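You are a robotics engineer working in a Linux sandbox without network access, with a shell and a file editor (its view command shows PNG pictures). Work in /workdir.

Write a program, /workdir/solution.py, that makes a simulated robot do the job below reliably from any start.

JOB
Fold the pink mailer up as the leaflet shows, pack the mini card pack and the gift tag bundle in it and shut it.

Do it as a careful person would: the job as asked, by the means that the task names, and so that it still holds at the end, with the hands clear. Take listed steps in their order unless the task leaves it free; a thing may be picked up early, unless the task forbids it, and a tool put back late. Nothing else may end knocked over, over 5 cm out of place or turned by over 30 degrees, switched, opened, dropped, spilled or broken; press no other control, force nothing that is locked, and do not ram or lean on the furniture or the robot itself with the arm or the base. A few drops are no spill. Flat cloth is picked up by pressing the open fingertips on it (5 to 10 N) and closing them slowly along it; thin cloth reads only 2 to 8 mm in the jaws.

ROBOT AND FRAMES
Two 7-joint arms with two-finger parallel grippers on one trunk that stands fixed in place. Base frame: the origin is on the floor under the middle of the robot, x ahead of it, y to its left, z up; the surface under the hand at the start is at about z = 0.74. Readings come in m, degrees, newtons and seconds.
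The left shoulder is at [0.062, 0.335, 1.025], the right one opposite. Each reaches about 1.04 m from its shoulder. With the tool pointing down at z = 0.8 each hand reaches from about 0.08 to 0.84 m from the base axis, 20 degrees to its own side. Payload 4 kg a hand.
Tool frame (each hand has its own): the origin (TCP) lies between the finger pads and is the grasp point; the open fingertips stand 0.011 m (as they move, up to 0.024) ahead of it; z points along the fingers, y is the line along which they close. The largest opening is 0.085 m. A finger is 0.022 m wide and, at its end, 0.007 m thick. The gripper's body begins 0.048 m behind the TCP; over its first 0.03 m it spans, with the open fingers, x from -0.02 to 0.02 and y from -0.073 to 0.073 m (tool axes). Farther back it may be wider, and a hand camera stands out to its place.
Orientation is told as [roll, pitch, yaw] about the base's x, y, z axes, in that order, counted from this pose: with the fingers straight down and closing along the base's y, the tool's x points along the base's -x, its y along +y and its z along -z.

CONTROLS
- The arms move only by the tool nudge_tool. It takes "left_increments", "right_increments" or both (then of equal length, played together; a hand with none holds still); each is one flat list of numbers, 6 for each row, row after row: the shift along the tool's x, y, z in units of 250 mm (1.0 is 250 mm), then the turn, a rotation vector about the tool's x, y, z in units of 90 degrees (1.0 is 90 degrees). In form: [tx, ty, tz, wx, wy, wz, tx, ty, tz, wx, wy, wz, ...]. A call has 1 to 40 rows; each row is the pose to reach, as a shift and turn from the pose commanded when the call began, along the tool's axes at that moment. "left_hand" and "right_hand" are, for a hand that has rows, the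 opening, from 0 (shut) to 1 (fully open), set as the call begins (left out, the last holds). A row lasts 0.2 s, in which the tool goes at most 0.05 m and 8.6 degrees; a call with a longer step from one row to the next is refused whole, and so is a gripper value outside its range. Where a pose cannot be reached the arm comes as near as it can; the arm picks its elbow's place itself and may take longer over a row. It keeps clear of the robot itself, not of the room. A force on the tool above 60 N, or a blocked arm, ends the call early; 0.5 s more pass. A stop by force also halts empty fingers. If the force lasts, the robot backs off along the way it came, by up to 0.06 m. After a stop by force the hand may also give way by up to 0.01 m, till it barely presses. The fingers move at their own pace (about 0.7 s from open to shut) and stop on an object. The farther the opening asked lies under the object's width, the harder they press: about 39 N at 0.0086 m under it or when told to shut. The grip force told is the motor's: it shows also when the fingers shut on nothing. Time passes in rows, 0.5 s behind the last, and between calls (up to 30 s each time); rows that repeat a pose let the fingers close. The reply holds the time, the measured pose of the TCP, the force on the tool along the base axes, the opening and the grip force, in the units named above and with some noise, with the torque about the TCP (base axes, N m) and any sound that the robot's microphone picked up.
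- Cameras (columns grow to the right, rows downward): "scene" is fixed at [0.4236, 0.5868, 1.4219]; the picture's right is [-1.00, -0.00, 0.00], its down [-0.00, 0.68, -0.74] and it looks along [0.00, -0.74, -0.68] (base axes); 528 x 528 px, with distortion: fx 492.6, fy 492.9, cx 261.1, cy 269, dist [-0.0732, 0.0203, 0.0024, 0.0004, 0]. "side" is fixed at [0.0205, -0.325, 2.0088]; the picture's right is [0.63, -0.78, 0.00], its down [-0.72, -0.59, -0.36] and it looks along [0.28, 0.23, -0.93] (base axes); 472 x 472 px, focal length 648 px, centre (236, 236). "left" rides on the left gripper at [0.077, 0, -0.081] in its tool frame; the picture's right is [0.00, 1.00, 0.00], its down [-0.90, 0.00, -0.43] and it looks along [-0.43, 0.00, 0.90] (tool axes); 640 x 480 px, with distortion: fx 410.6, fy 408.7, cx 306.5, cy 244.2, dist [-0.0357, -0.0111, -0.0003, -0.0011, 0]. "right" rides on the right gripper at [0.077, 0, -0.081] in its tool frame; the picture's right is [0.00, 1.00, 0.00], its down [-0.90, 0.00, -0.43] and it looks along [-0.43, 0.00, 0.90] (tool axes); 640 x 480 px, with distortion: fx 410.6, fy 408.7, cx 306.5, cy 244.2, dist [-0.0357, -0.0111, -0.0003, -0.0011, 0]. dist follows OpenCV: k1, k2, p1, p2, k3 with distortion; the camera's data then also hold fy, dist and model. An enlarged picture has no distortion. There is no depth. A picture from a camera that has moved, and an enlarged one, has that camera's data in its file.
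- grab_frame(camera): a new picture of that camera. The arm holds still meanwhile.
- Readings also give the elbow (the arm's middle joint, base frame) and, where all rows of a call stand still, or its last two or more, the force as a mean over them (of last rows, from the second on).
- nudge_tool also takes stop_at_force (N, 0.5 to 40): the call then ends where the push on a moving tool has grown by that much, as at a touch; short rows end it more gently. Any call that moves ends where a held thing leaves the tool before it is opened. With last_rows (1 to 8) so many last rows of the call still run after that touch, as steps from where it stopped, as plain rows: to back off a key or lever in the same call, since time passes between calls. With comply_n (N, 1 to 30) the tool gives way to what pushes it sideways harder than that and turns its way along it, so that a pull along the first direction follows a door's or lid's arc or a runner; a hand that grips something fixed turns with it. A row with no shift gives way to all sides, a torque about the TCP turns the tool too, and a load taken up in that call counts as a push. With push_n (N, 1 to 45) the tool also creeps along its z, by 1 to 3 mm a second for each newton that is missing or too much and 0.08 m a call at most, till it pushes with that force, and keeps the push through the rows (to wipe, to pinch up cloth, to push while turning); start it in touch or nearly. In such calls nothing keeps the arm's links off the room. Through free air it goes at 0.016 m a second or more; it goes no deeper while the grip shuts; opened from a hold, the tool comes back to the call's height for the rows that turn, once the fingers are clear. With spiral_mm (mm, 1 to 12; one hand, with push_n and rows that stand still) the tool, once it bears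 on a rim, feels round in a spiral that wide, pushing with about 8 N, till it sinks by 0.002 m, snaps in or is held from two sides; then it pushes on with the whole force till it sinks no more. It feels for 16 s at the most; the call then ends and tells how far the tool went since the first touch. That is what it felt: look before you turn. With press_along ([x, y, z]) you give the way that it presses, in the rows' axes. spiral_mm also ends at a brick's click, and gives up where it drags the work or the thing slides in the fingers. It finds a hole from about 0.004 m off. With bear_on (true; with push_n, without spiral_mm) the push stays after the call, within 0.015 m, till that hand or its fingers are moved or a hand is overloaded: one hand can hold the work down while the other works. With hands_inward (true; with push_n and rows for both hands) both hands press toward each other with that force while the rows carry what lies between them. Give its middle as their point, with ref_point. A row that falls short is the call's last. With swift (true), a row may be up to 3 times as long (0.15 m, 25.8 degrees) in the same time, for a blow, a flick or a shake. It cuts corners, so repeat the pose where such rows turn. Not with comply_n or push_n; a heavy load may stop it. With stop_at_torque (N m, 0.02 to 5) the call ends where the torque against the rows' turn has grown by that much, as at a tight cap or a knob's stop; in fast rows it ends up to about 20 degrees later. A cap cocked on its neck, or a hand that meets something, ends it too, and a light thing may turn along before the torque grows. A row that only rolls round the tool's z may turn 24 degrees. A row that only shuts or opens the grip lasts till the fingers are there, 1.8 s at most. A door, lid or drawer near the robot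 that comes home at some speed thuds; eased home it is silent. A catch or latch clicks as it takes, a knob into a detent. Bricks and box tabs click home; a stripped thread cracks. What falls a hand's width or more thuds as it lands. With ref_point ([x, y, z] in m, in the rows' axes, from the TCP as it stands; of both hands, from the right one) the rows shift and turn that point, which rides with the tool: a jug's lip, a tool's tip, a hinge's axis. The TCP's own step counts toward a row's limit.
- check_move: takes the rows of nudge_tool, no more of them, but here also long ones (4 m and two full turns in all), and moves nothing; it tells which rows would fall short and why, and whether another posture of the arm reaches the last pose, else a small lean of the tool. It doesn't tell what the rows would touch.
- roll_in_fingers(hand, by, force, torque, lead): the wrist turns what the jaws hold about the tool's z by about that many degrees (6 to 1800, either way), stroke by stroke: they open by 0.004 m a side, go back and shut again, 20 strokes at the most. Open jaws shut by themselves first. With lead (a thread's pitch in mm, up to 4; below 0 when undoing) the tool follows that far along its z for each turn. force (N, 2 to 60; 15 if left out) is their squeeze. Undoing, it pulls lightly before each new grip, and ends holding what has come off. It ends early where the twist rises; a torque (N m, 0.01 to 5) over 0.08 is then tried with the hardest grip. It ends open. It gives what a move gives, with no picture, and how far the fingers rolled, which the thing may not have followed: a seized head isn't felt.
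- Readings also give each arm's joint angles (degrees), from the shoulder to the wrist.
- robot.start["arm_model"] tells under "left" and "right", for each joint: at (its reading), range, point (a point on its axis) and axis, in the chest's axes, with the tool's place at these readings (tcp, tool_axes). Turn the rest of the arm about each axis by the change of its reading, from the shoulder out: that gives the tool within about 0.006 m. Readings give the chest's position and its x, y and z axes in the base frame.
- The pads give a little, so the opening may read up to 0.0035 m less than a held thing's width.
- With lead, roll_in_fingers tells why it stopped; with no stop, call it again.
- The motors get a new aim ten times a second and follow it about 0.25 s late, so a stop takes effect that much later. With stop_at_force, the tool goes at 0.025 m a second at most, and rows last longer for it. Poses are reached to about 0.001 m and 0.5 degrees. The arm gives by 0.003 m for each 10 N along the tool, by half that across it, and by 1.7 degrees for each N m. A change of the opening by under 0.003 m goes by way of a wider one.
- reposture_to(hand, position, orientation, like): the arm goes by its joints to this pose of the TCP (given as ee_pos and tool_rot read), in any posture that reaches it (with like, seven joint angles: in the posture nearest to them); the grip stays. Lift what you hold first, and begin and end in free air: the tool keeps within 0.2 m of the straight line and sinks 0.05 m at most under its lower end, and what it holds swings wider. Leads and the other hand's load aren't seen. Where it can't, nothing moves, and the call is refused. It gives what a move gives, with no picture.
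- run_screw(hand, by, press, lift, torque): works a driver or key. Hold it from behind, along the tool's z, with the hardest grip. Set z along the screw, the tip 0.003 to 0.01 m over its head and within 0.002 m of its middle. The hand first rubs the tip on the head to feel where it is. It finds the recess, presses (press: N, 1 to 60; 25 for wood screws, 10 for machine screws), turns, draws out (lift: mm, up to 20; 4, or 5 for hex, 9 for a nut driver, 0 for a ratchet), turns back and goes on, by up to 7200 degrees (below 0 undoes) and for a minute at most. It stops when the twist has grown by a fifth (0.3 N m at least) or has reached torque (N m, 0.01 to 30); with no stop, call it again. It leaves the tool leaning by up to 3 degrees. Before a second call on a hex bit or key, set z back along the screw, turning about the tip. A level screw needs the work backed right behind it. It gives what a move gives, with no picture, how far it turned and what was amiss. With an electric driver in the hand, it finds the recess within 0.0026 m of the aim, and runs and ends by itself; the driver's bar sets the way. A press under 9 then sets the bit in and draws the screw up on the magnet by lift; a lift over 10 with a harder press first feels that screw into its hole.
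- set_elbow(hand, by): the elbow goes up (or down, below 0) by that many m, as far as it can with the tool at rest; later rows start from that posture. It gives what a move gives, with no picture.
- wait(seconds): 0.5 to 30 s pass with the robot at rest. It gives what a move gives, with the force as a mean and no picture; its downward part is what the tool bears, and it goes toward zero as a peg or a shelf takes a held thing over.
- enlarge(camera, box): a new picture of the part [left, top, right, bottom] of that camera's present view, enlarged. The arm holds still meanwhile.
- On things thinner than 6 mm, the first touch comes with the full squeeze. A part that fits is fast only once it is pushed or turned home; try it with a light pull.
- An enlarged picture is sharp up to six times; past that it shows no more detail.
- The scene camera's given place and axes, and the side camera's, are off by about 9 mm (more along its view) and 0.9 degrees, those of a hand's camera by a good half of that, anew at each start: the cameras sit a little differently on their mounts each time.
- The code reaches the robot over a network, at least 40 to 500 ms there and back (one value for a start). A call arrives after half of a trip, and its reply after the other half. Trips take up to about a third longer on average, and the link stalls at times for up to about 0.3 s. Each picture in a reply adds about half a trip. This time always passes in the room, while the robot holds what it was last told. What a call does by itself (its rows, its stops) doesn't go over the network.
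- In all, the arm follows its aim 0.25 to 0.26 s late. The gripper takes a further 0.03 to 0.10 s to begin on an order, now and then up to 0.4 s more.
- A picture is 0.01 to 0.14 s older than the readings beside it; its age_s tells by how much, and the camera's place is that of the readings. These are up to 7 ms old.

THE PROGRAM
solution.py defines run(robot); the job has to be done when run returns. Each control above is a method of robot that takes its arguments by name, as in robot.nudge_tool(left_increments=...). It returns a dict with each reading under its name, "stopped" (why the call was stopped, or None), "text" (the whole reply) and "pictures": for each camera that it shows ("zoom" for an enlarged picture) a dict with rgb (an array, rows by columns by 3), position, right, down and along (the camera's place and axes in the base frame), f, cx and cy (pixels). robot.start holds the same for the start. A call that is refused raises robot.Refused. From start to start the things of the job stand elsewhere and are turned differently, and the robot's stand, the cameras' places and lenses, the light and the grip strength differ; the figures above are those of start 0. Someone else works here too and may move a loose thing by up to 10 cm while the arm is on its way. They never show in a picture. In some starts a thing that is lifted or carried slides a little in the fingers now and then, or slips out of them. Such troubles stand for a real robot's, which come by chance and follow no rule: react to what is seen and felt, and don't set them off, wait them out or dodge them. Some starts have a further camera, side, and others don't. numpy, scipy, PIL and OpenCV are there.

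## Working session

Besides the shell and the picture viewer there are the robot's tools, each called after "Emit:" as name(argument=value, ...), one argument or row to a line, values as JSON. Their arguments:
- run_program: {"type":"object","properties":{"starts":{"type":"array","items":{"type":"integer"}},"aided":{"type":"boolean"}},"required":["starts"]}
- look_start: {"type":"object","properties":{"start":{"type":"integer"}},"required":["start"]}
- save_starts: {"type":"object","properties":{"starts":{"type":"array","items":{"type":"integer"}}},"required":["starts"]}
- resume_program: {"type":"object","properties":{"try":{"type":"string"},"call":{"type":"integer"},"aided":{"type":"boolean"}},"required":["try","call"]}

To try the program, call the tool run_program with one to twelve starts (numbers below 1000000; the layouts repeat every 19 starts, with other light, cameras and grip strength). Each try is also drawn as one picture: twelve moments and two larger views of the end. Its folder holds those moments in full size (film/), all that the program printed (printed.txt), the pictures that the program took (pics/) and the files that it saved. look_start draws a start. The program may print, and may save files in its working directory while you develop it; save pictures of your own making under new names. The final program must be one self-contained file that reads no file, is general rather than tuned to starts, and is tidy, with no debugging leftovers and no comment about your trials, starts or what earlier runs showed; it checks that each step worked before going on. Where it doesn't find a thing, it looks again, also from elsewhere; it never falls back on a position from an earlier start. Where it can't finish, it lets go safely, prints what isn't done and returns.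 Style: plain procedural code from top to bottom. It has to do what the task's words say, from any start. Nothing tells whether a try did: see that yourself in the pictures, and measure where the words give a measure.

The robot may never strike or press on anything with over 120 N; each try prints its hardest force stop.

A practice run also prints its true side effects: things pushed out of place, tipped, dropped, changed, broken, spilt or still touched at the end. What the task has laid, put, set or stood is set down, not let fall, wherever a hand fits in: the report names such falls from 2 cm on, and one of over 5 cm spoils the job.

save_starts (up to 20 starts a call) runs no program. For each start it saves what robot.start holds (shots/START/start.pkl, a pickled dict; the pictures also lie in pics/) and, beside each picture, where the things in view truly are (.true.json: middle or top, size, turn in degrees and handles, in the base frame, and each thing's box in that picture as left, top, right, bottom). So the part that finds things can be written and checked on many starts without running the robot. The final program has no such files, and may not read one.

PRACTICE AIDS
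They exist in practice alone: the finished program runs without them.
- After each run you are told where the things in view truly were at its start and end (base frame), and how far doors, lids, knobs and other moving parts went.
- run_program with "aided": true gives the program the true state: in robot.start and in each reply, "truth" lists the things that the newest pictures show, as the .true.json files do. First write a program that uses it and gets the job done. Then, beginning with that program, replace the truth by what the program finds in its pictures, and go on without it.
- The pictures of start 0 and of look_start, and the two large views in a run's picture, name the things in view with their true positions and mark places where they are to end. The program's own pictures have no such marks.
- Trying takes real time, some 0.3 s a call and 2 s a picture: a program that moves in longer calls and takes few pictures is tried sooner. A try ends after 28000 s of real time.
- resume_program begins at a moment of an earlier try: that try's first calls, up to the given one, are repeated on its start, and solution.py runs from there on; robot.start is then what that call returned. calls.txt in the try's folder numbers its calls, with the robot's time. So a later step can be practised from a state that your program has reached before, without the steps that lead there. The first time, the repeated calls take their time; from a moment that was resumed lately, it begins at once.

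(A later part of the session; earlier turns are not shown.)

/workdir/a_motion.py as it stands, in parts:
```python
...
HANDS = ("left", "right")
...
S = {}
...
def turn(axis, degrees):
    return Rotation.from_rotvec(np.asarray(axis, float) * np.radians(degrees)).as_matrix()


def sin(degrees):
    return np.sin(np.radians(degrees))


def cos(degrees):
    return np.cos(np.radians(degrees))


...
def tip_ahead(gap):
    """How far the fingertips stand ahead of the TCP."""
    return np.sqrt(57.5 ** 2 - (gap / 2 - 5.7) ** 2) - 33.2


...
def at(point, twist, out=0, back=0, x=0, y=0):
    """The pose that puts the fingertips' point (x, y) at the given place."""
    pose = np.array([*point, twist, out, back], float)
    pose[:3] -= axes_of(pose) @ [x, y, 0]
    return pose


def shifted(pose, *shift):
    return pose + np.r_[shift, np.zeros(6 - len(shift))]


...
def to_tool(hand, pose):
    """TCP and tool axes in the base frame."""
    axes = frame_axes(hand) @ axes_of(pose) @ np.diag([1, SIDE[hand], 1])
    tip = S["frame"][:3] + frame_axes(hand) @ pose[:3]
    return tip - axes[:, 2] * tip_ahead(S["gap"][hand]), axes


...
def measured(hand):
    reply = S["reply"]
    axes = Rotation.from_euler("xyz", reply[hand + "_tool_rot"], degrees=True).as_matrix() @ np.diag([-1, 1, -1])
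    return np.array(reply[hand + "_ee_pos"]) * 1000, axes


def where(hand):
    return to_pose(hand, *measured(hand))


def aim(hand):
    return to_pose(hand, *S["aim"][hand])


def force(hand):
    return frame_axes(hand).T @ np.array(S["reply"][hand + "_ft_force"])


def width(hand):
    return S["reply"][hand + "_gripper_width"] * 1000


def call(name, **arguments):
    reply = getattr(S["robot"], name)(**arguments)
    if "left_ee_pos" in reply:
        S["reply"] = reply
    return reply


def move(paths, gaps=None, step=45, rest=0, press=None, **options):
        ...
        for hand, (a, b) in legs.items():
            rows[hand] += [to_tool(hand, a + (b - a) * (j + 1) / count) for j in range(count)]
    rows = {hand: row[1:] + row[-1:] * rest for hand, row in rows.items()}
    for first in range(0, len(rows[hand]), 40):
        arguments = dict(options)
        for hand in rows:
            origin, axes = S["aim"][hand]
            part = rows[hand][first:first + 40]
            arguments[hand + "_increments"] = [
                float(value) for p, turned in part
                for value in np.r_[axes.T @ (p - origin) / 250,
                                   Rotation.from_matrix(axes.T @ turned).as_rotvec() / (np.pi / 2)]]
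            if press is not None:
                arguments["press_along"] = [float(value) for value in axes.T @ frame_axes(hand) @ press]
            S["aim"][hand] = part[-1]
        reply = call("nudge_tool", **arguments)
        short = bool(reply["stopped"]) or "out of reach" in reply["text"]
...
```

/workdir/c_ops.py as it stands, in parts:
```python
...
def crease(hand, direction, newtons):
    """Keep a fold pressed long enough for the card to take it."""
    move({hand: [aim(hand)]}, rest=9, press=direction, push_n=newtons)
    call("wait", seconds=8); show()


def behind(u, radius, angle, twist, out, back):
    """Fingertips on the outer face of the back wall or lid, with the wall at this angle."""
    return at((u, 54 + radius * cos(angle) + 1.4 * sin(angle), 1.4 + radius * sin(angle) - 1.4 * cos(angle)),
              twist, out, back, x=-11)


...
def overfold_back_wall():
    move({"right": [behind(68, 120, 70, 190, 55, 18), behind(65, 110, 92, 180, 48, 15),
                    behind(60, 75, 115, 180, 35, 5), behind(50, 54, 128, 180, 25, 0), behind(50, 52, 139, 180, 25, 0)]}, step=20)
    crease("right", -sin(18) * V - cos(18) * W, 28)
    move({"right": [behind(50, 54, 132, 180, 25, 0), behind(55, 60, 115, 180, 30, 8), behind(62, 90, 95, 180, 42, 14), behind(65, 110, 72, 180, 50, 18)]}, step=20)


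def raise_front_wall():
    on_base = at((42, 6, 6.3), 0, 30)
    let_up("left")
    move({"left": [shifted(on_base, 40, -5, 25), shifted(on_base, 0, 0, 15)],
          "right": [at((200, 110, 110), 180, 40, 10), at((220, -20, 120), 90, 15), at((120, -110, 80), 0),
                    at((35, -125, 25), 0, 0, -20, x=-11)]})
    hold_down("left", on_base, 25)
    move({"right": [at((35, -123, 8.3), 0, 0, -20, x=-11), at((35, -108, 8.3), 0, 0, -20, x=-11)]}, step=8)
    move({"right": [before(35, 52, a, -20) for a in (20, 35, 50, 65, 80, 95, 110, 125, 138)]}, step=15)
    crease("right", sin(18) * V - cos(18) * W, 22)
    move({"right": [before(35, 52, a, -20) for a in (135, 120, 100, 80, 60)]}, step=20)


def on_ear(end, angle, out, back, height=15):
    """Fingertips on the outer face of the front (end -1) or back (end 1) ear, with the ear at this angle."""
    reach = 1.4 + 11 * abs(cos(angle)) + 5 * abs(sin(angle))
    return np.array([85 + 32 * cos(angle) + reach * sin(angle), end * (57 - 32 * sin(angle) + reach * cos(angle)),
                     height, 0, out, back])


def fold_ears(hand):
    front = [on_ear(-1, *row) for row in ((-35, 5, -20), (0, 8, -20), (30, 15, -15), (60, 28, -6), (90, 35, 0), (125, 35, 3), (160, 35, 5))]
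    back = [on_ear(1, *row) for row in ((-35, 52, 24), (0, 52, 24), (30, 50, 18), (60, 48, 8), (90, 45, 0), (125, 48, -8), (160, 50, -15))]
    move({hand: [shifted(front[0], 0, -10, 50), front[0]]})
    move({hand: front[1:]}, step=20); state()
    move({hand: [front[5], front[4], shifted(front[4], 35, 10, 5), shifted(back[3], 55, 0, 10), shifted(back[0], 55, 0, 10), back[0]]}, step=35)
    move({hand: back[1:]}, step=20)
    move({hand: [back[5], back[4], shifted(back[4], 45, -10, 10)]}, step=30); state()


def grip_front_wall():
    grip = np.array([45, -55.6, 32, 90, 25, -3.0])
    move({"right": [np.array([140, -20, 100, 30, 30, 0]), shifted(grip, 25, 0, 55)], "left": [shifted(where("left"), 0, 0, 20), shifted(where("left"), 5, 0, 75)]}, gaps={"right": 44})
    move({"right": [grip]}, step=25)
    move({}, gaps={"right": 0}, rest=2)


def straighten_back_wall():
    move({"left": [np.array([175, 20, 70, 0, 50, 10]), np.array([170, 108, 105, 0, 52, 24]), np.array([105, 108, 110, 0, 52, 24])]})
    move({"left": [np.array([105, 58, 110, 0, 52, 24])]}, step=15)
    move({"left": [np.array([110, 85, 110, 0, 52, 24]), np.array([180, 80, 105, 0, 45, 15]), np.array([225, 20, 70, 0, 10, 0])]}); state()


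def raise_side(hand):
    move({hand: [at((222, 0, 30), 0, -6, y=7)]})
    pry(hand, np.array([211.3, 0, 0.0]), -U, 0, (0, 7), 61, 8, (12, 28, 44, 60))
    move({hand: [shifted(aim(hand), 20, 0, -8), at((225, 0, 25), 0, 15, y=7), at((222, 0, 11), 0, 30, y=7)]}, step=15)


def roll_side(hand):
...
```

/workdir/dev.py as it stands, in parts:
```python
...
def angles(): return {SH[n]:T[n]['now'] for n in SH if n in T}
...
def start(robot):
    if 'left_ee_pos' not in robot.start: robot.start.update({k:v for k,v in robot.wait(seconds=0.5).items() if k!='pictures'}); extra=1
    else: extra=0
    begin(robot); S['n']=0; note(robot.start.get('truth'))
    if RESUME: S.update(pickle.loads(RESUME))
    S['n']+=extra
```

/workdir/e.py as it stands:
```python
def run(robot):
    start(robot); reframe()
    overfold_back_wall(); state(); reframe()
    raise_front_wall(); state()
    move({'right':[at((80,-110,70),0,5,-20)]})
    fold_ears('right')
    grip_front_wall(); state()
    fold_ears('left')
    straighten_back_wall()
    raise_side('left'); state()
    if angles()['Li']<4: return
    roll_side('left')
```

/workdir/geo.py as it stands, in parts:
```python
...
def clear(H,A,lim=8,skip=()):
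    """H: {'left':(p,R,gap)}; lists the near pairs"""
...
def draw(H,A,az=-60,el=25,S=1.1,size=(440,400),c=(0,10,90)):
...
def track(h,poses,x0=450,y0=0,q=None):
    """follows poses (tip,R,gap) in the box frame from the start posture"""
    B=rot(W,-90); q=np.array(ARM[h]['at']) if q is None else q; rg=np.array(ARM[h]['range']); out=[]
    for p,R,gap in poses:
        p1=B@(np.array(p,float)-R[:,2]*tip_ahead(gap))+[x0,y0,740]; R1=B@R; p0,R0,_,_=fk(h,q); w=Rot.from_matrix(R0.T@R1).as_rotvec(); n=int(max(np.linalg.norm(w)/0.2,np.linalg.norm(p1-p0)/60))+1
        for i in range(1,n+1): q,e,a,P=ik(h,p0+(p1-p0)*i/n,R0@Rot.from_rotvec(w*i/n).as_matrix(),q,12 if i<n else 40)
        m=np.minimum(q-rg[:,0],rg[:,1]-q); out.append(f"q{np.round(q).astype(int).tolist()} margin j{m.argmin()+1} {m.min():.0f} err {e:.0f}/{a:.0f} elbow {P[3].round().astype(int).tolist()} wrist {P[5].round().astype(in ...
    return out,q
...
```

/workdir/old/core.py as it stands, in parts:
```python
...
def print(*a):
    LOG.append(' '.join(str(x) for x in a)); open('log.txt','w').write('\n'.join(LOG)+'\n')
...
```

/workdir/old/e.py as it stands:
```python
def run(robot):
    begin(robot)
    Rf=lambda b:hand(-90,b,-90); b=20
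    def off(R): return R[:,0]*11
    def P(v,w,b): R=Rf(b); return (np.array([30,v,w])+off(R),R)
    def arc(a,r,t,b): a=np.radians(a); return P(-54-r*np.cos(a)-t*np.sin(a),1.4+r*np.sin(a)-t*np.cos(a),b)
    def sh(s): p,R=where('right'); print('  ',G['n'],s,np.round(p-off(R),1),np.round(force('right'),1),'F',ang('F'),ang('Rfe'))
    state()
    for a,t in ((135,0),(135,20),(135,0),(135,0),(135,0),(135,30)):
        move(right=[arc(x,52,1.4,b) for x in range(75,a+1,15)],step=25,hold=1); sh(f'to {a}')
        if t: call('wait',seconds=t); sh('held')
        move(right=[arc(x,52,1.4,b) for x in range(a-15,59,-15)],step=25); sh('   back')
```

```bash
cd /workdir && cat > dry.py <<'EOF'
import glob,geo,numpy as np,cv2
exec(''.join(open(f).read() for f in sorted(glob.glob('/workdir/[a-d]_*.py'))))
class Mock:
    def __init__(s): s.r={'stopped':None,'text':'','clock':0}; s.rows=[]
    def put(s,h,p,R):
        s.r.update({h+'_ee_pos':p/1000,h+'_tool_rot':Rotation.from_matrix(R@np.diag([-1,1,-1])).as_euler('xyz',degrees=True),h+'_ft_force':[0,0,0]})
    def nudge_tool(s,**k):
        P={h:measured(h) for h in HANDS}; n=max(len(k.get(h+'_increments',[])) for h in HANDS)//6
        for h in HANDS:
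            if h+'_hand' in k: s.r[h+'_gripper_width']=k[h+'_hand']*0.085
        for i in range(n):
            for h in HANDS:
                if h+'_increments' in k:
                    d=np.array(k[h+'_increments'][6*i:6*i+6]); p,R=P[h]; s.put(h,p+R@d[:3]*250,R@Rotation.from_rotvec(d[3:]*np.pi/2).as_matrix())
            s.rows.append(({h:measured(h) for h in HANDS},dict(S['gap']),[h for h in HANDS if h+'_increments' in k]))
        s.r['clock']+=0.2*n+0.7; return s.r
    def wait(s,seconds): s.r['clock']+=seconds; return s.r
def state(*a): pass
show=log=reframe=state
A={}; Q={}; LIM=5; PICS=[]; NM=[0]; SKIP=[]
def setup(left,right,x0=440,gl=0,gr=0):
    m=Mock(); S.clear(); S.update(robot=m,reply=m.r,loaded=set(),frame=np.array([x0,0,740,-90.]),gap={'left':gl,'right':gr},aim={},hand_lag=0)
    for h,p in(('left',left),('right',right)):
        p=np.array(p,float); S['aim'][h]=to_tool(h,p); m.put(h,*S['aim'][h]); m.r[h+'_gripper_width']=S['gap'][h]/1000
        Q[h]=geo.track(h,[(*boxed(h,to_tool(h,[120,30,170,t,0,0]),0),0) for t in np.linspace(0,p[3],4)]+[(*boxed(h,S['aim'][h],0),0)],x0)[1]
def boxed(h,t,g):
    B=turn(W,S['frame'][3]).T; return B@(t[0]+t[1][:,2]*tip_ahead(g)-S['frame'][:3]),B@t[1]
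_move=move
def move(paths,gaps=None,**k):
    m=S['robot']; m.rows=[]; ok=_move(paths,gaps,**k); best={}; jm={}; NM[0]+=1; prev=None
    for T,G,act in m.rows:
        H={h:(*boxed(h,T[h],G[h]),G[h]) for h in HANDS}
        key=[np.round(x[0]).tolist()+np.round(x[1],2).ravel().tolist() for x in H.values()]
        if key==prev: continue
        prev=key
        for w in geo.clear(H,A,LIM,SKIP).replace('hands ','hands:').split():
            n,d=w.split('='); n=n.replace('+/','/').replace('-/','/')
            if n[0]!='h' and n[0] not in [a[0] for a in act]: continue
            if n[0]=='h': n='hands'
            best[n]=min(best.get(n,99),float(d))
        for h in act:
            Q[h],e,a,_=geo.ik(h,*T[h],Q[h],12); rg=np.array(geo.ARM[h]['range']); mg=np.minimum(Q[h]-rg[:,0],rg[:,1]-Q[h])
            if mg.min()<min(10,jm.get(h,(99,))[0]) or e>2 and e>jm.get(h,(0,0,0))[2]: jm[h]=(int(mg.min()),'j%d'%(mg.argmin()+1),round(e))
    if best or jm: print(NM[0],f"{m.r['clock']:.0f}s",' '.join(f"{h[0].upper()}{np.round(aim(h)).astype(int).tolist()}".replace(', ',',') for h in act),' '.join(f'{n}={d:.0f}' for n,d in best.items()),jm or '')
    if NM[0] in WANT: PICS.append(geo.draw(H,A,*VIEW))
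    return ok
WANT=(); VIEW=(-60,25)
def pics():
    ims=PICS+[PICS[0]*0]*(-len(PICS)%4 if len(PICS)>4 else 0); cv2.imwrite('v/a.png',np.vstack([np.hstack(ims[i:i+4]) for i in range(0,len(ims),4)]))
def do(f,*a,skip='',**ang):
    A.update(ang); SKIP[:]=skip.split(); print('--',f.__name__,*a); f(*a)
EOF
python3 - <<'EOF'
s=open('/workdir/c_ops.py').read()
s=s.replace('crease("right", -sin(18) * V - cos(18) * W, 28)','crease("right", -sin(18) * V - cos(18) * W, 21)').replace("cos(18) * W, 22)","cos(18) * W, 20)")
s=s.replace('''    on_base = at((42, 6, 6.3), 0, 30)
    let_up''','''    on_base = at((42, 10, 8), 0, 30, -12)
    let_up''')
s=s.replace("at((200, 110, 110), 180, 40, 10), at((220, -20, 120), 90, 15)","at((200, 110, 110), 180, 40, 10), at((240, -20, 120), 90, 15)")
open('/workdir/c_ops.py','w').write(s)
EOF
cat > t7.py <<'EOF'
exec(open('dry.py').read())
setup(at((180,-10,6),0,20),behind(65,110,72,180,50,18))
do(raise_front_wall,B=94,Lbe=-30,Rbe=-30,F=12,skip='F Rfe')
move({'right':[at((80,-110,70),0,5,-20)]})
do(fold_ears,'right',F=87,B=90,skip='Rfe Rbe')
do(grip_front_wall,Rfe=80,Rbe=80,F=76,B=80)
do(fold_ears,'left',F=87,B=90,skip='Lfe Lbe')
do(straighten_back_wall,Lfe=80,Lbe=80,B=76)
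do(raise_side,'left',B=90)
do(roll_side,'left',skip='Lo Lt Li',Lfe=90,Lbe=90)
EOF
time python3 t7.py
```

```text
-- raise_front_wall
2 8s L[42,10,23,0,30,-12] R[35,-135,21,0,0,-20] l:block/Lw=1 
3 9s L[42,10,11,0,30,-12] l:block/Lw=2 l:pad/base=2 
4 11s L[42,10,11,0,30,-12] l:block/Lw=2 l:pad/base=2 
5 13s R[35,-118,5,0,0,-20] r:pad/table=1 
6 15s R[35,-27,33,0,0,-20] hands=21 
7 18s R[35,-27,33,0,0,-20] hands=21 
8 28s R[35,-92,42,0,0,-20] hands=23 
9 29s R[80,-110,70,0,5,-20]  {'right': (8, 'j4', 0)}
-- fold_ears right
10 30s R[104,-86,15,0,5,-20]  {'right': (5, 'j4', 0)}
11 33s R[60,-33,15,0,35,5]  {'right': (3, 'j4', 0)}
13 38s R[60,33,15,0,50,-15] r:pad/Ro=5 r:link/Rw=2 r:pad/base=4 
-- grip_front_wall
17 46s R[45,-56,32,90,25,-3] r:pad/F=-1 r:link/F=1 
-- fold_ears left
18 48s L[104,-86,15,0,5,-20]  {'left': (4, 'j4', 0)}
19 50s L[60,-33,15,0,35,5]  {'left': (2, 'j4', 0)}
21 56s L[60,33,15,0,50,-15] l:pad/Lo=5 l:link/Lw=2 l:pad/base=4 
-- straighten_back_wall
24 61s L[105,58,110,0,52,24] l:pad/Lw=-1 l:link/Lw=-0 
25 63s L[225,20,70,0,10,0] l:pad/Lw=-1 
-- raise_side left
27 66s L[223,0,5,0,-6,0] l:pad/table=4 
28 67s L[215,0,0,0,-6,0] l:pad/table=-1 l:pad/Li=-1 
29 68s L[215,0,0,0,-6,0] l:pad/Li=-1 l:pad/table=-1 
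30 69s L[214,0,13,0,-6,0] l:pad/Li=3 
34 76s L[228,0,8,0,30,0] l:pad/table=4 
-- roll_side left
35 79s L[142,0,76,0,30,-5] l:pad/table=4 
41 86s L[69,0,39,0,15,-8] l:pad/Lfe=4 l:pad/Lbe=4 
46 91s L[85,0,22,0,0,-8] l:pad/Lbe=-1 l:pad/Lfe=-1 l:link/Lfe=5 
real	0m3.961s
user	0m3.709s
sys	0m0.173s
```

```bash
cd /workdir && python3 - <<'EOF'
s=open('/workdir/c_ops.py').read()
s=s.replace("on_base = at((42, 10, 8), 0, 30, -12)","on_base = at((60, 22, 8.5), 0, 52, -4)")
s=s.replace("[shifted(on_base, 40, -5, 25), shifted(on_base, 0, 0, 15)]","[shifted(on_base, 90, -15, 25), shifted(on_base, 0, 0, 12)]")
s=s.replace("((-35, 5, -20), (0, 8, -20), (30, 15, -15), (60, 28, -6)","((-45, 0, -14), (0, 0, -14), (30, 10, -11), (60, 25, -5)").replace("((-35, 52, 24)","((-45, 52, 24)").replace("(160, 50, -15)","(160, 50, -17)")
s=s.replace("grip = np.array([45, -55.6, 32, 90","grip = np.array([45, -55.8, 36, 90")
s=s.replace('''[shifted(where("left"), 0, 0, 20), shifted(where("left"), 5, 0, 75)]''','''[shifted(where("left"), 0, 0, 15), np.array([170, -10, 70, 0, 30, 0])]''')
open('/workdir/c_ops.py','w').write(s)
EOF
sed -i "s/skip='F Rfe'/skip='Rfe'/; s/0,5,-20/0,0,-14/" t7.py e.py; python3 t7.py | head -20; ./mk 24 38
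```

```text
-- raise_front_wall
3 9s L[60,22,12,0,52,-4] l:pad/base=2 l:pad/table=5 
4 11s L[60,22,12,0,52,-4] l:pad/base=2 l:pad/table=5 
5 13s R[35,-118,5,0,0,-20] r:pad/table=1 r:pad/F=-1 
6 15s R[35,-27,33,0,0,-20] r:pad/F=0 
-- fold_ears right
13 38s R[60,33,15,0,50,-17] r:pad/Ro=5 r:link/Rw=2 r:pad/base=4 
14 40s R[136,15,25,0,45,0] r:pad/base=5 
-- grip_front_wall
15 44s L[170,-10,70,0,30,0] R[70,-56,91,90,25,-3] l:pad/base=5 
17 46s R[45,-56,36,90,25,-3] r:pad/F=-1 r:link/F=4 
-- fold_ears left
21 57s L[60,33,15,0,50,-17] l:pad/Lo=5 l:link/Lw=2 l:pad/base=4 
22 59s L[136,15,25,0,45,0] l:pad/base=5 
-- straighten_back_wall
24 62s L[105,58,110,0,52,24] l:pad/Lw=-1 l:link/Lw=-0 
25 64s L[225,20,70,0,10,0] l:pad/Lw=-1 
-- raise_side left
27 67s L[223,0,5,0,-6,0] l:pad/table=4 
28 68s L[215,0,0,0,-6,0] l:pad/table=-1 l:pad/Li=-1 
/workdir/runs/024_start5
```

Emit:
resume_program(
  try="024_start5",
  call=38,
  aided=true,
)

```text
start 5: the program ran to its end; ended at 180 s after 64 calls; force stops 0; side effects: card mailer front is still touched; card mailer left side is still touched; card mailer left inner is still touched; picture: runs/029_start5/film.png
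truly, at the start (base frame, m): pink mailer middle [0.475, -0.041, 0.741], turned -86.0 degrees; mini card pack middle [0.557, 0.264, 0.749], turned -24.0 degrees; pink mailer inside top [0.479, -0.041, 0.743], turned -86.0 degrees; gift tag bundle middle [0.515, -0.371, 0.749], turned 172.0 degrees; pink mailer left inner wall middle [0.462, 0.141, 0.741], turned to 0.0 degrees (shut 90.0, open 0.0); pink mailer left wall top middle [0.464, 0.109, 0.741], turned to 0.0 degrees (shut 90.0, open 0.0); pink mailer right front ear middle [0.402, -0.156, 0.741], turned to -0.0 degrees (shut 90.0, open 0.0); pink mailer left outer wall middle [0.466, 0.076, 0.741], turned to -0.0 degrees (shut 90.0, open 0.0); pink mailer right wall top middle [0.487, -0.192, 0.741], turned to 0.0 degrees (shut 90.0, open 0.0); pink mailer right outer wall middle [0.484, -0.159, 0.741], turned to -0.0 degrees (shut 90.0, open 0.0); pink mailer right inner wall middle [0.489, -0.224, 0.741], turned to 0.0 degrees (shut 90.0, open 0.0); pink mailer left front ear middle [0.385, 0.061, 0.741], turned to -0.0 degrees (shut 90.0, open 0.0); pink mailer left back ear middle [0.549, 0.073, 0.741], turned to 0.0 degrees (shut 90.0, open 0.0); pink mailer front wall middle [0.392, -0.048, 0.741], turned to 0.0 degrees (shut 90.0, open 0.0); pink mailer right back ear middle [0.565, -0.144, 0.741], turned to 0.0 degrees (shut 90.0, open 0.0); pink mailer back wall middle [0.559, -0.035, 0.741], turned to -0.0 degrees (shut 90.0, open 0.0)
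truly, at the end (base frame, m): pink mailer middle [0.444, 0.001, 0.742], turned -87.0 degrees; mini card pack middle [0.557, 0.264, 0.749], turned -24.0 degrees; pink mailer inside top [0.448, 0.001, 0.743], turned -87.0 degrees; gift tag bundle middle [0.515, -0.371, 0.749], turned 172.0 degrees; pink mailer left inner wall middle [0.44, 0.071, 0.781], turned to 114.8 degrees (shut 90.0, open 0.0); pink mailer left wall top middle [0.44, 0.087, 0.804], turned to 34.3 degrees (shut 90.0, open 0.0); pink mailer left outer wall middle [0.439, 0.089, 0.771], turned to 89.7 degrees (shut 90.0, open 0.0); pink mailer left front ear middle [0.408, 0.084, 0.771], turned to 89.5 degrees (shut 90.0, open 0.0); pink mailer right front ear middle [0.416, -0.088, 0.771], turned to 83.2 degrees (shut 90.0, open 0.0); pink mailer left back ear middle [0.481, 0.088, 0.776], turned to 89.3 degrees (shut 90.0, open 0.0); pink mailer front wall middle [0.388, -0.002, 0.771], turned to 86.7 degrees (shut 90.0, open 0.0); pink mailer right outer wall middle [0.45, -0.117, 0.742], turned to 0.3 degrees (shut 90.0, open 0.0); pink mailer back wall middle [0.508, 0.004, 0.769], turned to 69.7 degrees (shut 90.0, open 0.0); pink mailer right back ear middle [0.491, -0.088, 0.776], turned to 75.3 degrees (shut 90.0, open 0.0); pink mailer left lid wing middle [0.52, 0.099, 0.851], turned to 37.7 degrees (shut 90.0, open 0.0); pink mailer right wall top middle [0.451, -0.15, 0.742], turned to 0.7 degrees (shut 90.0, open 0.0)
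truly, parts that move: pink mailer left inner wall turns from 90 (shut) to 0 (open) degrees: 0 at the start, 0 to 115.5 on the way, 114.8 at the end; pink mailer left wall top turns from 90 (shut) to 0 (open) degrees: 0 at the start, -0.8 to 34.3 on the way, 34.3 at the end; pink mailer right front ear turns from 90 (shut) to 0 (open) degrees: -0 at the start, -49 to 159.8 on the way, 83.2 at the end; pink mailer left outer wall turns from 90 (shut) to 0 (open) degrees: -0 at the start, -0.1 to 90.4 on the way, 89.7 at the end; pink mailer right wall top turns from 90 (shut) to 0 (open) degrees: 0 at the start, -0.2 to 0.8 on the way, 0.7 at the end; pink mailer right outer wall turns from 90 (shut) to 0 (open) degrees: -0 at the start, -0 to 0.3 on the way, 0.3 at the end; pink mailer right inner wall turns from 90 (shut) to 0 (open) degrees: 0 at the start, 0 to 0.5 on the way, 0.5 at the end; pink mailer left front ear turns from 90 (shut) to 0 (open) degrees: -0 at the start, -49 to 165.1 on the way, 89.5 at the end
```

```bash
cd /workdir && ./lg
```

```text
03:00:47
runs/029_start5
39    frame [443.0 -3.9 740.0 -87.2] 8
 40 61s  R[51.1 26.9 41.0][180 25 0] F[1.2 2.5 5.1] B=136 lid=2 Lfe=1 Lbe=-1 Rbe=-1 Rw=1
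 41 64s  R[50.5 24.8 31.1][180 25 -1] F[1.7 2.6 18.7] B=145 Lbe=-17 Rbe=-17
 42 73s  L[168.0 3.9 2.8][-2 20 0] F[0.6 -2.1 23.2] R[50.4 22.4 27.1][180 25 0] F[0.7 1.6 12.4] B=151 Lbe=-38 Rbe=-38
 43 75s  R[65.4 98.3 101.0][180 50 18] F[0.5 0.2 -0.3] B=89 Lbe=-17 Rbe=-17
44    STATE B=89 lid=1 Lfe=1 Lbe=-17 Rbe=-17 Rw=1 | box [0.0 -0.0 2.0] yaw -87.0 tilt 0
45    frame [443.0 -3.9 740.0 -87.2] 8
 46 77s  L[169.5 0.8 31.2][-2 20 1] F[0.0 -0.4 -0.6] 
 47 85s  L[59.9 21.3 19.7][0 52 -4] F[0.5 0.1 0.7] R[34.8 -136.3 22.5][0 0 -20] F[0.8 -0.4 0.0] F=14
 48 86s  L[60.3 20.8 10.4][0 52 -4] F[-0.2 0.1 -0.6] 
 49 88s  L[60.2 21.1 7.9][0 53 -4] F[1.0 -1.5 24.4] 
 50 90s  R[34.6 -120.4 4.7][0 0 -20] F[0.2 0.5 -0.1] 
 51 92s  R[33.7 -28.9 34.9][0 0 -20] F[-1.8 -2.5 2.6] F=134 Lfe=-0
 52 95s  R[33.3 -20.6 24.6][0 0 -21] F[1.3 -1.7 15.2] F=149 Lfe=-34 Rfe=-34
 53 104s  L[60.0 21.3 7.9][0 53 -4] F[-0.1 -0.5 24.2] R[33.4 -20.8 21.7][0 0 -20] F[-1.0 0.4 9.2] F=152 Lfe=-49 Rfe=-49
 54 106s  R[37.5 -94.3 41.8][0 0 -19] F[-0.6 -0.3 -0.1] F=90 Lfe=-26 Rfe=-26
55    STATE F=90 B=89 lid=1 Lfe=-26 Lbe=-17 Rfe=-26 | box [0.0 -0.0 1.0] yaw -87.0 tilt 0
 56 107s  R[79.8 -110.0 69.4][0 0 -14] F[-0.1 0.1 0.6] 
 57 109s  R[97.5 -89.3 14.1][0 0 -14] F[1.2 -0.6 -0.5] 
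 58 112s  R[59.9 -31.9 14.7][0 35 5] F[-0.5 0.8 0.0] F=84 Rfe=160
59    STATE F=84 B=89 Lfe=-26 Lbe=-17 Rfe=160 Rbe=-17 Rw=1 | box [0.0 -0.0 1.0] yaw -87.0 tilt 0
 60 115s  R[97.6 89.3 14.6][0 52 24] F[-0.1 0.4 -0.8] F=83
 61 118s  R[60.7 32.4 15.1][0 50 -17] F[1.9 -0.4 0.2] B=88 Lo=1 Rfe=83 Rbe=148 Rw=80
 62 120s  R[136.2 15.5 24.4][0 45 0] F[0.7 0.1 -0.3] B=83 Rbe=76 Rw=39
63    STATE B=83 Lfe=-25 Lbe=-17 Lo=1 Rfe=83 Rbe=76 Rw=39 | box [-1.0 2.0 1.0] yaw -86.0 tilt 0
 64 124s  L[171.3 -10.8 70.8][1 29 0] F[0.1 0.5 0.0] R[69.4 -54.1 90.7][90 25 -3] F[0.8 -0.6 0.4] g44 
 65 126s  R[44.5 -54.3 37.0][90 25 -3] F[-0.4 -0.3 0.1] g44 
 66 128s  R[44.9 -54.7 36.6][90 25 -3] F[0.4 0.3 -0.5] g3 F=87
67    STATE F=87 B=83 Lfe=-25 Lbe=-17 Rfe=83 Rbe=75 Rw=39 | box [1.0 2.0 2.0] yaw -88.0 tilt 0
 68 130s  L[98.6 -90.2 16.0][0 0 -14] F[-0.2 -0.7 0.4] lid=0
 69 133s  L[58.7 -34.2 14.4][0 35 5] F[-0.0 0.9 -1.0] B=82 Lfe=165
70    STATE F=87 B=82 Lfe=165 Lbe=-17 Rfe=83 Rbe=75 Rw=39 | box [1.0 -0.0 2.0] yaw -88.0 tilt 0
 71 136s  L[97.3 88.2 16.0][-1 52 24] F[-0.9 1.1 0.2] Lfe=86
 72 140s  L[60.0 30.6 16.5][0 50 -17] F[2.3 -0.4 -0.3] B=89 Lbe=141 Lw=79
 73 142s  L[136.5 13.1 26.4][0 45 0] F[0.2 0.0 0.0] B=84 Lbe=72 Lw=38
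74    STATE F=87 B=84 Lfe=86 Lbe=72 Lw=38 Rfe=83 Rbe=75 Rw=39 | box [1.0 1.0 2.0] yaw -88.0 tilt 0
 75 145s  L[102.8 106.8 112.2][0 52 24] F[0.1 0.3 0.6] 
 76 146s  L[104.9 56.7 111.5][0 52 24] F[-0.6 1.4 -0.1] 
 77 149s  L[224.3 18.5 70.8][0 10 0] F[-0.4 -0.7 0.1] 
78    STATE F=87 B=84 Lfe=86 Lw=38 Rfe=83 Rbe=75 Rw=39 | box [1.0 1.0 2.0] yaw -88.0 tilt 0
 79 151s  L[229.0 -0.1 30.8][0 -6 0] F[0.2 0.8 -0.2] 
 80 152s  L[223.4 -0.5 4.4][0 -6 0] F[0.2 -0.8 0.2] 
 81 154s  L[215.9 -1.0 0.2][0 -6 0] F[2.7 0.3 2.9] Lo=0
 82 155s  L[214.1 -1.6 0.4][0 -6 0] F[4.7 0.2 1.6] 
 83 156s  L[212.2 -1.9 11.6][0 -6 0] F[5.6 0.6 0.1] Lo=2 Lt=4 Li=4
 84 157s  L[204.7 -1.4 29.6][0 -6 0] F[7.5 0.7 1.6] Lo=0 Lt=15 Li=15
 85 159s  L[194.1 -1.8 43.4][0 -6 0] F[5.9 -0.0 4.7] Li=32
 86 160s  L[179.4 -1.8 53.6][0 -6 0] F[3.9 -0.5 4.8] Lt=14 Li=52
 87 163s  L[227.6 1.6 8.4][0 30 0] F[0.2 -0.6 -0.1] Lt=2 Li=23
88    STATE F=87 B=84 Lfe=86 Lt=2 Li=23 Rfe=83 Rbe=75 Rw=39 | box [1.0 1.0 2.0] yaw -88.0 tilt 0
 89 166s  L[142.1 -1.0 76.1][0 30 -6] F[0.6 0.7 -0.1] B=80 Lbe=75 Lo=42 Lt=10 Li=38
 90 167s  L[158.7 -1.4 67.6][0 28 -6] F[1.2 1.1 0.5] g44 Lo=45
 91 169s  L[98.9 -2.0 83.8][0 18 -8] F[-0.2 0.3 0.2] g44 B=69 Lfe=89 Lbe=88 Lo=86 Lt=9 Li=35
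 92 170s  L[85.6 -1.8 78.4][0 18 -8] F[2.3 0.9 1.1] g44 Lfe=90 Lbe=91 Lo=90 Lt=13 Li=43
 93 171s  L[74.3 -1.4 68.6][0 18 -8] F[2.0 0.5 1.1] g44 Lbe=92 Lt=23 Li=54
 94 172s  L[69.9 -2.6 55.1][0 18 -8] F[1.7 0.9 1.5] g44 Lbe=93 Lt=34 Li=66
 95 173s  L[68.7 -1.7 39.2][0 15 -8] F[-0.1 -0.2 1.5] g44 Lbe=91 Li=90
 96 174s  L[70.9 -2.1 27.4][0 10 -8] F[0.0 -0.6 1.1] g44 Lbe=89 Lo=89 Lt=32 Li=105
 97 175s  L[75.8 -2.7 25.4][0 4 -8] F[-3.2 -0.6 6.3] g45 Li=111
 98 176s  L[79.0 -2.5 25.8][0 1 -8] F[-7.8 -1.2 7.6] g46 
99    STATE F=87 B=69 Lfe=89 Lbe=89 Lo=89 Lt=32 Li=112 Lw=38 Rfe=83 Rbe=75 | box [-3.0 1.0 1.0] yaw -88.0 tilt 0
100 178s  L[78.9 -2.7 25.0][0 1 -8] F[-9.5 -0.6 5.0] g32 Li=116
101 179s  L[79.2 -2.8 25.1][0 1 -8] F[-10.8 -0.7 4.7] g31 Lt=34
102    STATE F=87 B=70 Lfe=90 Lbe=89 Lo=90 Lt=34 Li=115 Lw=38 Rfe=83 Rbe=75 | box [-5.0 1.0 2.0] yaw -87.0 tilt 0
```

```bash
cd /workdir && python3 - <<'EOF'
s=open('/workdir/c_ops.py').read()
a=s.index('def fold_ears'); b=s.index('def grip_front_wall')
s=s[:a]+'''def fold_ears(hand):
    front = [on_ear(-1, *row) for row in ((-45, 0, -14), (0, 0, -14), (30, 10, -11), (60, 25, -5), (90, 35, 0),
                                          (125, 35, 6), (155, 35, 10), (176, 35, 12))]
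    back = [on_ear(1, *row, 17) for row in ((-45, 58, 18), (0, 58, 18), (30, 58, 10), (60, 58, 0), (90, 58, -8),
                                            (125, 58, -14), (155, 58, -18), (180, 58, -18))]
    move({hand: [shifted(front[0], 0, -10, 50), front[0]]})
    move({hand: front[1:]}, step=20); state()
    move({hand: [front[6], front[5], front[4], shifted(front[4], 35, 10, 5), shifted(back[3], 55, 0, 10),
                 shifted(back[0], 55, 0, 10), back[0]]}, step=35)
    move({hand: back[1:]}, step=20); state()
    move({hand: [back[6], back[5], back[4], shifted(back[4], 45, -10, 10)]}, step=30); state()


'''+s[b:]
open('/workdir/c_ops.py','w').write(s)
s=open('/workdir/dry.py').read()
s=s.replace("""        for i in range(n):
            for h in HANDS:
                if h+'_increments' in k:
                    d=np.array(k[h+'_increments'][6*i:6*i+6]);""","""        for i,t in [(i,t) for i in range(n) for t in (.33,.67,1)]:
            for h in HANDS:
                if h+'_increments' in k:
                    d=np.r_[np.zeros(6),k[h+'_increments']].reshape(-1,6); d=d[i]*(1-t)+d[i+1]*t;""")
open('/workdir/dry.py','w').write(s)
EOF
sed -i "s/F=87,B=90,skip/F=87,B=94,skip/" t7.py; sed -i "s/^setup/LIM=7; setup/" t7.py; python3 t7.py | sed -n '7,24p'
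```

```text
6 15s R[35,-27,33,0,0,-20] r:pad/F=-1 r:pad/table=4 
-- fold_ears right
11 33s R[54,-42,15,0,35,12] r:block/Rw=-1 r:pad/base=6 r:pad/F=-0 r:link/F=1 
12 36s R[99,89,17,0,58,18] r:block/Rw=-1 r:pad/F=4 r:link/F=4 r:pad/base=6 r:link/table=6 
13 39s R[53,45,17,0,58,-18] r:link/table=6 r:pad/Ro=5 r:link/Ri=3 r:pad/base=4 r:link/Rt=3 r:link/Ro=4 r:pad/B=-1 r:link/B=-1 r:link/lid=5 r:link/Rw=6 
14 41s R[136,15,27,0,58,-8] r:pad/B=-0 r:link/B=3 r:link/Ri=3 r:link/Rt=4 r:link/Ro=4 r:pad/base=4 r:link/table=6 r:pad/Ro=5 
-- grip_front_wall
15 44s L[170,-10,70,0,30,0] R[70,-56,91,90,25,-3] l:pad/base=3 r:pad/Ri=3 r:pad/Rt=4 l:pad/table=6 r:pad/table=6 
17 47s R[45,-56,36,90,25,-3] r:pad/F=-1 r:link/F=3 
-- fold_ears left
19 52s L[54,-42,15,0,35,12] l:block/Lw=-1 l:pad/base=6 l:pad/F=-0 l:link/F=1 
20 55s L[99,89,17,0,58,18] l:block/Lw=-1 l:pad/F=4 l:link/F=4 l:pad/base=6 l:link/table=6 
21 58s L[53,45,17,0,58,-18] l:link/table=6 l:pad/Lo=5 l:link/Li=3 l:pad/base=4 l:link/Lt=3 l:link/Lo=4 l:pad/B=-1 l:link/B=-1 l:link/lid=5 l:link/Lw=6 
22 60s L[136,15,27,0,58,-8] l:pad/B=-0 l:link/B=3 l:link/Li=3 l:link/Lt=4 l:link/Lo=4 l:pad/base=4 l:link/table=6 l:pad/Lo=5 
-- straighten_back_wall
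24 63s L[105,58,110,0,52,24] l:pad/Lw=-1 l:link/Lw=-1 
25 66s L[225,20,70,0,10,0] l:pad/Lw=-1 l:link/Lw=1 
-- raise_side left
```

```bash
cd /workdir && python3 - <<'EOF'
s=open('/workdir/c_ops.py').read()
s=s.replace("(125, 35, 6), (155, 35, 10), (176, 35, 12))","(125, 38, 2), (150, 40, 4), (172, 40, 5))")
s=s.replace("on_ear(1, *row, 17)","on_ear(1, *row, 19)").replace("(155, 58, -18), (180, 58, -18)","(155, 57, -19), (180, 57, -20)")
open('/workdir/c_ops.py','w').write(s)
EOF
python3 t7.py | sed -n '8,12p'
cat > e.py <<'EOF'
def run(robot):
    start(robot)
    move({'right':[at((80,-110,70),0,0,-14)]})
    fold_ears('right')
    grip_front_wall(); state()
    fold_ears('left')
    straighten_back_wall()
    raise_side('left'); state()
    if angles()['Li']<4 or angles()['B']<83: return
    roll_side('left')
EOF
./mk 29 55
```

```text
-- fold_ears right
11 33s R[55,-40,15,0,40,5] r:pad/base=7 r:link/F=-1 r:pad/F=2 
12 36s R[99,89,19,0,58,18] r:link/F=2 r:pad/F=6 r:pad/base=7 
13 39s R[53,45,19,0,57,-20] r:pad/base=6 r:pad/Ro=7 r:link/Ri=6 r:pad/B=-1 r:link/Rt=6 r:link/B=-1 r:link/Rw=5 r:link/lid=6 r:link/Ro=7 
14 41s R[136,15,29,0,58,-8] r:pad/B=-0 r:link/B=3 r:link/Ri=6 r:pad/base=6 r:link/Rt=6 r:pad/Ro=7 
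/workdir/runs/029_start5
```

Emit:
resume_program(
  try="029_start5",
  call=55,
  aided=true,
)

```text
start 5: the program ran to its end; ended at 182 s after 49 calls; force stops 0; side effects: card mailer front is still touched; card mailer left side is still touched; card mailer left inner is still touched; picture: runs/030_start5/film.png
truly, at the start (base frame, m): pink mailer middle [0.475, -0.041, 0.741], turned -86.0 degrees; mini card pack middle [0.557, 0.264, 0.749], turned -24.0 degrees; pink mailer inside top [0.479, -0.041, 0.743], turned -86.0 degrees; gift tag bundle middle [0.515, -0.371, 0.749], turned 172.0 degrees; pink mailer left inner wall middle [0.462, 0.141, 0.741], turned to 0.0 degrees (shut 90.0, open 0.0); pink mailer left wall top middle [0.464, 0.109, 0.741], turned to 0.0 degrees (shut 90.0, open 0.0); pink mailer right front ear middle [0.402, -0.156, 0.741], turned to -0.0 degrees (shut 90.0, open 0.0); pink mailer left outer wall middle [0.466, 0.076, 0.741], turned to -0.0 degrees (shut 90.0, open 0.0); pink mailer right wall top middle [0.487, -0.192, 0.741], turned to 0.0 degrees (shut 90.0, open 0.0); pink mailer right outer wall middle [0.484, -0.159, 0.741], turned to -0.0 degrees (shut 90.0, open 0.0); pink mailer right inner wall middle [0.489, -0.224, 0.741], turned to 0.0 degrees (shut 90.0, open 0.0); pink mailer left front ear middle [0.385, 0.061, 0.741], turned to -0.0 degrees (shut 90.0, open 0.0); pink mailer left back ear middle [0.549, 0.073, 0.741], turned to 0.0 degrees (shut 90.0, open 0.0); pink mailer front wall middle [0.392, -0.048, 0.741], turned to 0.0 degrees (shut 90.0, open 0.0); pink mailer right back ear middle [0.565, -0.144, 0.741], turned to 0.0 degrees (shut 90.0, open 0.0); pink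 mailer back wall middle [0.559, -0.035, 0.741], turned to -0.0 degrees (shut 90.0, open 0.0)
truly, at the end (base frame, m): pink mailer middle [0.444, -0.004, 0.743], turned -88.0 degrees; mini card pack middle [0.507, 0.23, 0.749], turned -21.0 degrees; pink mailer inside top [0.448, -0.004, 0.744], turned -88.0 degrees; gift tag bundle middle [0.515, -0.371, 0.749], turned 172.0 degrees; pink mailer left inner wall middle [0.44, 0.078, 0.775], turned to 109.3 degrees (shut 90.0, open 0.0); pink mailer left outer wall middle [0.44, 0.084, 0.773], turned to 89.9 degrees (shut 90.0, open 0.0); pink mailer left wall top middle [0.44, 0.081, 0.803], turned to 70.9 degrees (shut 90.0, open 0.0); pink mailer left front ear middle [0.409, 0.079, 0.772], turned to 89.5 degrees (shut 90.0, open 0.0); pink mailer left back ear middle [0.473, 0.082, 0.773], turned to 89.5 degrees (shut 90.0, open 0.0); pink mailer right front ear middle [0.416, -0.09, 0.771], turned to 89.8 degrees (shut 90.0, open 0.0); pink mailer front wall middle [0.389, -0.007, 0.771], turned to 87.4 degrees (shut 90.0, open 0.0); pink mailer right back ear middle [0.48, -0.087, 0.772], turned to 92.0 degrees (shut 90.0, open 0.0); pink mailer left lid wing middle [0.501, 0.096, 0.855], turned to 1.3 degrees (shut 90.0, open 0.0); pink mailer right outer wall middle [0.449, -0.122, 0.742], turned to 0.4 degrees (shut 90.0, open 0.0); pink mailer back wall middle [0.5, -0.002, 0.772], turned to 85.6 degrees (shut 90.0, open 0.0); pink mailer right wall top middle [0.45, -0.155, 0.742], turned to -0.1 degrees (shut 90.0, open 0.0)
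truly, parts that move: pink mailer left inner wall turns from 90 (shut) to 0 (open) degrees: 0 at the start, 0 to 109.3 on the way, 109.3 at the end; pink mailer left wall top turns from 90 (shut) to 0 (open) degrees: 0 at the start, -0.8 to 72.3 on the way, 70.9 at the end; pink mailer right front ear turns from 90 (shut) to 0 (open) degrees: -0 at the start, -47.8 to 172 on the way, 89.8 at the end; pink mailer left outer wall turns from 90 (shut) to 0 (open) degrees: -0 at the start, -0.1 to 90.4 on the way, 89.9 at the end; pink mailer right wall top turns from 90 (shut) to 0 (open) degrees: 0 at the start, -0.2 to 0 on the way, -0.1 at the end; pink mailer right outer wall turns from 90 (shut) to 0 (open) degrees: -0 at the start, -0 to 0.4 on the way, 0.4 at the end; pink mailer right inner wall turns from 90 (shut) to 0 (open) degrees: 0 at the start, 0 to 0.3 on the way, 0.3 at the end; pink mailer left front ear turns from 90 (shut) to 0 (open) degrees: -0 at the start, -47.8 to 172 on the way, 89.5 at the end
```

```bash
cd /workdir && ./lg
```

```text
03:07:24
runs/030_start5
 56 107s  R[78.8 -109.2 70.2][0 0 -14] F[1.0 -0.0 0.1] F=90 B=89 lid=1 Lfe=-24 Lbe=-17 Rfe=-24
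 57 109s  R[96.6 -89.6 15.1][0 0 -13] F[-0.2 -0.1 -0.3] 
 58 112s  R[54.6 -38.6 14.7][0 40 5] F[0.3 0.5 0.4] F=80 Rfe=172 Rbe=-17
59    STATE F=79 B=89 lid=1 Lfe=-24 Lbe=-17 Rfe=172 Rbe=-17 | box [0.0 1.0 1.0] yaw -86.0 tilt 0
 60 116s  R[96.6 89.6 17.8][0 58 18] F[0.6 0.3 -0.5] Rw=1
 61 119s  R[53.7 43.9 18.4][0 57 -20] F[-0.0 -1.0 0.7] B=73 Rfe=90 Rbe=172
62    STATE B=72 Lfe=-24 Lbe=-17 Rfe=90 Rbe=172 Rw=1 | box [0.0 1.0 1.0] yaw -86.0 tilt 0
 63 122s  R[136.2 15.3 28.1][0 58 -8] F[-0.1 0.0 -0.5] Rbe=92
64    STATE B=72 Lfe=-24 Lbe=-17 Rfe=90 Rbe=92 | box [0.0 1.0 1.0] yaw -86.0 tilt 0
 65 126s  L[172.9 -10.0 71.7][0 29 0] F[0.8 0.0 -0.3] R[68.3 -53.9 91.1][90 25 -3] F[-0.2 0.1 -0.5] g44 
 66 128s  R[43.9 -54.2 37.0][90 25 -3] F[-0.9 0.4 0.2] g44 
 67 130s  R[43.9 -54.6 36.6][90 25 -3] F[0.6 -0.5 0.1] g3 F=87
68    STATE F=87 B=73 Lfe=-24 Lbe=-17 Rfe=90 Rbe=92 | box [0.0 1.0 2.0] yaw -88.0 tilt 0
 69 132s  L[98.7 -89.6 15.3][0 0 -14] F[-1.0 -0.5 0.3] 
 70 136s  L[54.6 -39.6 14.9][0 40 5] F[1.3 1.6 -0.9] B=74 Lfe=172
71    STATE F=88 B=74 Lfe=172 Lbe=-17 Rfe=90 Rbe=92 | box [-1.0 -2.0 2.0] yaw -87.0 tilt 0
 72 139s  L[101.6 89.9 25.6][0 56 17] F[2.7 -0.6 14.0] B=76 Lfe=90 Lbe=-18
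 73 143s  L[52.5 42.5 19.9][0 57 -20] F[-0.4 -0.9 0.0] B=75 Lbe=166
74    STATE F=87 B=74 Lfe=90 Lbe=165 Rfe=90 Rbe=92 | box [1.0 2.0 2.0] yaw -88.0 tilt 0
 75 145s  L[136.4 13.0 29.1][0 58 -8] F[0.5 0.3 0.0] Lbe=87
76    STATE F=87 B=74 Lfe=90 Lbe=87 Rfe=90 Rbe=92 | box [0.0 1.0 2.0] yaw -88.0 tilt 0
 77 148s  L[102.9 107.5 110.7][0 52 24] F[0.8 -0.3 0.0] 
 78 149s  L[105.0 56.7 111.0][0 52 24] F[-0.7 0.2 -0.6] B=92 lid=2 Lw=4
 79 152s  L[223.4 18.5 70.7][0 10 0] F[0.2 -0.1 -1.0] B=88 lid=1 Lw=1
80    STATE F=87 B=88 lid=1 Lfe=90 Lw=1 Rfe=90 Rbe=92 Rw=1 | box [0.0 1.0 2.0] yaw -88.0 tilt 0
 81 153s  L[228.0 0.1 30.6][0 -6 0] F[0.3 0.8 -1.2] 
 82 154s  L[221.2 -1.0 4.2][0 -6 0] F[0.3 0.0 -0.3] 
 83 156s  L[215.6 -1.3 0.4][0 -6 0] F[3.1 1.3 1.2] 
 84 157s  L[214.3 -1.1 0.2][0 -6 0] F[5.6 0.4 1.3] 
 85 158s  L[212.2 -1.5 12.8][0 -6 0] F[6.2 1.3 1.1] Lo=1 Lt=5 Li=5
 86 160s  L[205.5 -1.0 28.4][0 -6 0] F[7.9 0.4 3.0] Lt=14 Li=14
 87 161s  L[194.1 -1.2 43.9][0 -6 0] F[5.2 -0.0 3.8] Lt=15 Li=32
 88 162s  L[180.0 -1.3 53.5][0 -6 0] F[4.3 0.0 6.1] Lt=13 Li=52
 89 165s  L[228.1 1.0 9.4][0 30 0] F[1.2 0.1 0.3] B=87 Lo=0 Lt=2 Li=23
90    STATE F=87 B=86 lid=1 Lfe=90 Lt=2 Li=23 Rfe=90 Rbe=92 Rw=1 | box [0.0 1.0 2.0] yaw -88.0 tilt 0
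 91 168s  L[141.8 -0.8 75.3][0 30 -5] F[2.5 -0.9 -0.2] Lo=43 Lt=10 Li=39
 92 169s  L[158.2 -2.0 68.1][0 28 -6] F[0.6 0.7 0.5] g44 Lo=46
 93 171s  L[98.8 -1.2 83.4][0 18 -8] F[-0.1 -0.2 0.4] g44 Lbe=89 Lo=86 Lt=9 Li=36
 94 172s  L[84.5 -1.1 78.2][0 18 -8] F[1.7 -0.6 1.7] g44 Lbe=90 Lo=90 Lt=13 Li=44
 95 173s  L[73.8 -1.7 67.8][0 18 -8] F[2.2 -0.2 2.1] g45 Lt=25 Li=55
 96 174s  L[69.9 -1.6 54.4][0 18 -8] F[0.7 0.0 1.9] g44 Lt=38 Li=62
 97 175s  L[67.6 -0.7 39.1][0 15 -8] F[0.6 0.4 1.9] g44 Lt=54 Li=66
 98 176s  L[70.6 -1.1 27.1][0 10 -8] F[-0.0 0.4 1.6] g44 Lo=89 Lt=67 Li=69
 99 177s  L[77.1 -1.9 22.1][0 3 -8] F[-1.1 -0.6 0.9] g44 B=86 Lfe=89 Lbe=89 Lo=87 Lt=72 Li=75
100 178s  L[84.9 -1.6 21.3][0 0 -8] F[-0.9 -0.5 0.2] g44 Lt=70 Li=86
101    STATE F=87 B=86 Lfe=89 Lbe=89 Lo=88 Lt=70 Li=86 Lw=1 Rfe=90 Rbe=92 | box [0.0 1.0 2.0] yaw -88.0 tilt 0
102 179s  L[84.1 -1.3 20.8][0 0 -8] F[-1.0 0.6 -0.5] g21 Lo=89 Li=101
103 182s  L[84.8 -1.3 20.9][0 0 -8] F[1.0 -0.2 -0.2] g9 Li=109
104    STATE F=87 B=86 Lfe=90 Lbe=90 Lo=90 Lt=71 Li=109 Lw=1 Rfe=90 Rbe=92 | box [0.0 1.0 3.0] yaw -88.0 tilt 0
```

```bash
cd /workdir && cat > e.py <<'EOF'
def run(robot):
    start(robot)
    move({'left':[np.array([85,0,22,0,0,-8])]},gaps={'left':16},rest=2)
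    move({'left':[np.array([82,0,22,0,0,-8])]},gaps={'left':30},rest=2); state()
    if angles()['Li']+angles()['Lt']<170:
        move({'left':[np.array([85,0,22,0,0,-8])]},gaps={'left':13},rest=2)
        move({'left':[np.array([85,0,9,0,0,-8])]},step=5)
        move({'left':[np.array([85,0,9,0,0,-8])]},gaps={'left':0},rest=2)
        move({'left':[np.array([85,0,9,0,0,-8])]},gaps={'left':30},rest=2); state()
    move({'left':[np.array([85,0,80,0,0,-8])]},step=20); state()
    call('grab_frame',camera='left')
EOF
./mk 30 104; tail -3 runs/030_start5/calls.txt; grep -i -c "click\|sound" runs/030_start5/printed.txt
```

```text
/workdir/runs/030_start5
102 179.2 s nudge_tool
103 181.7 s nudge_tool
104 181.9 s grab_frame
0
```

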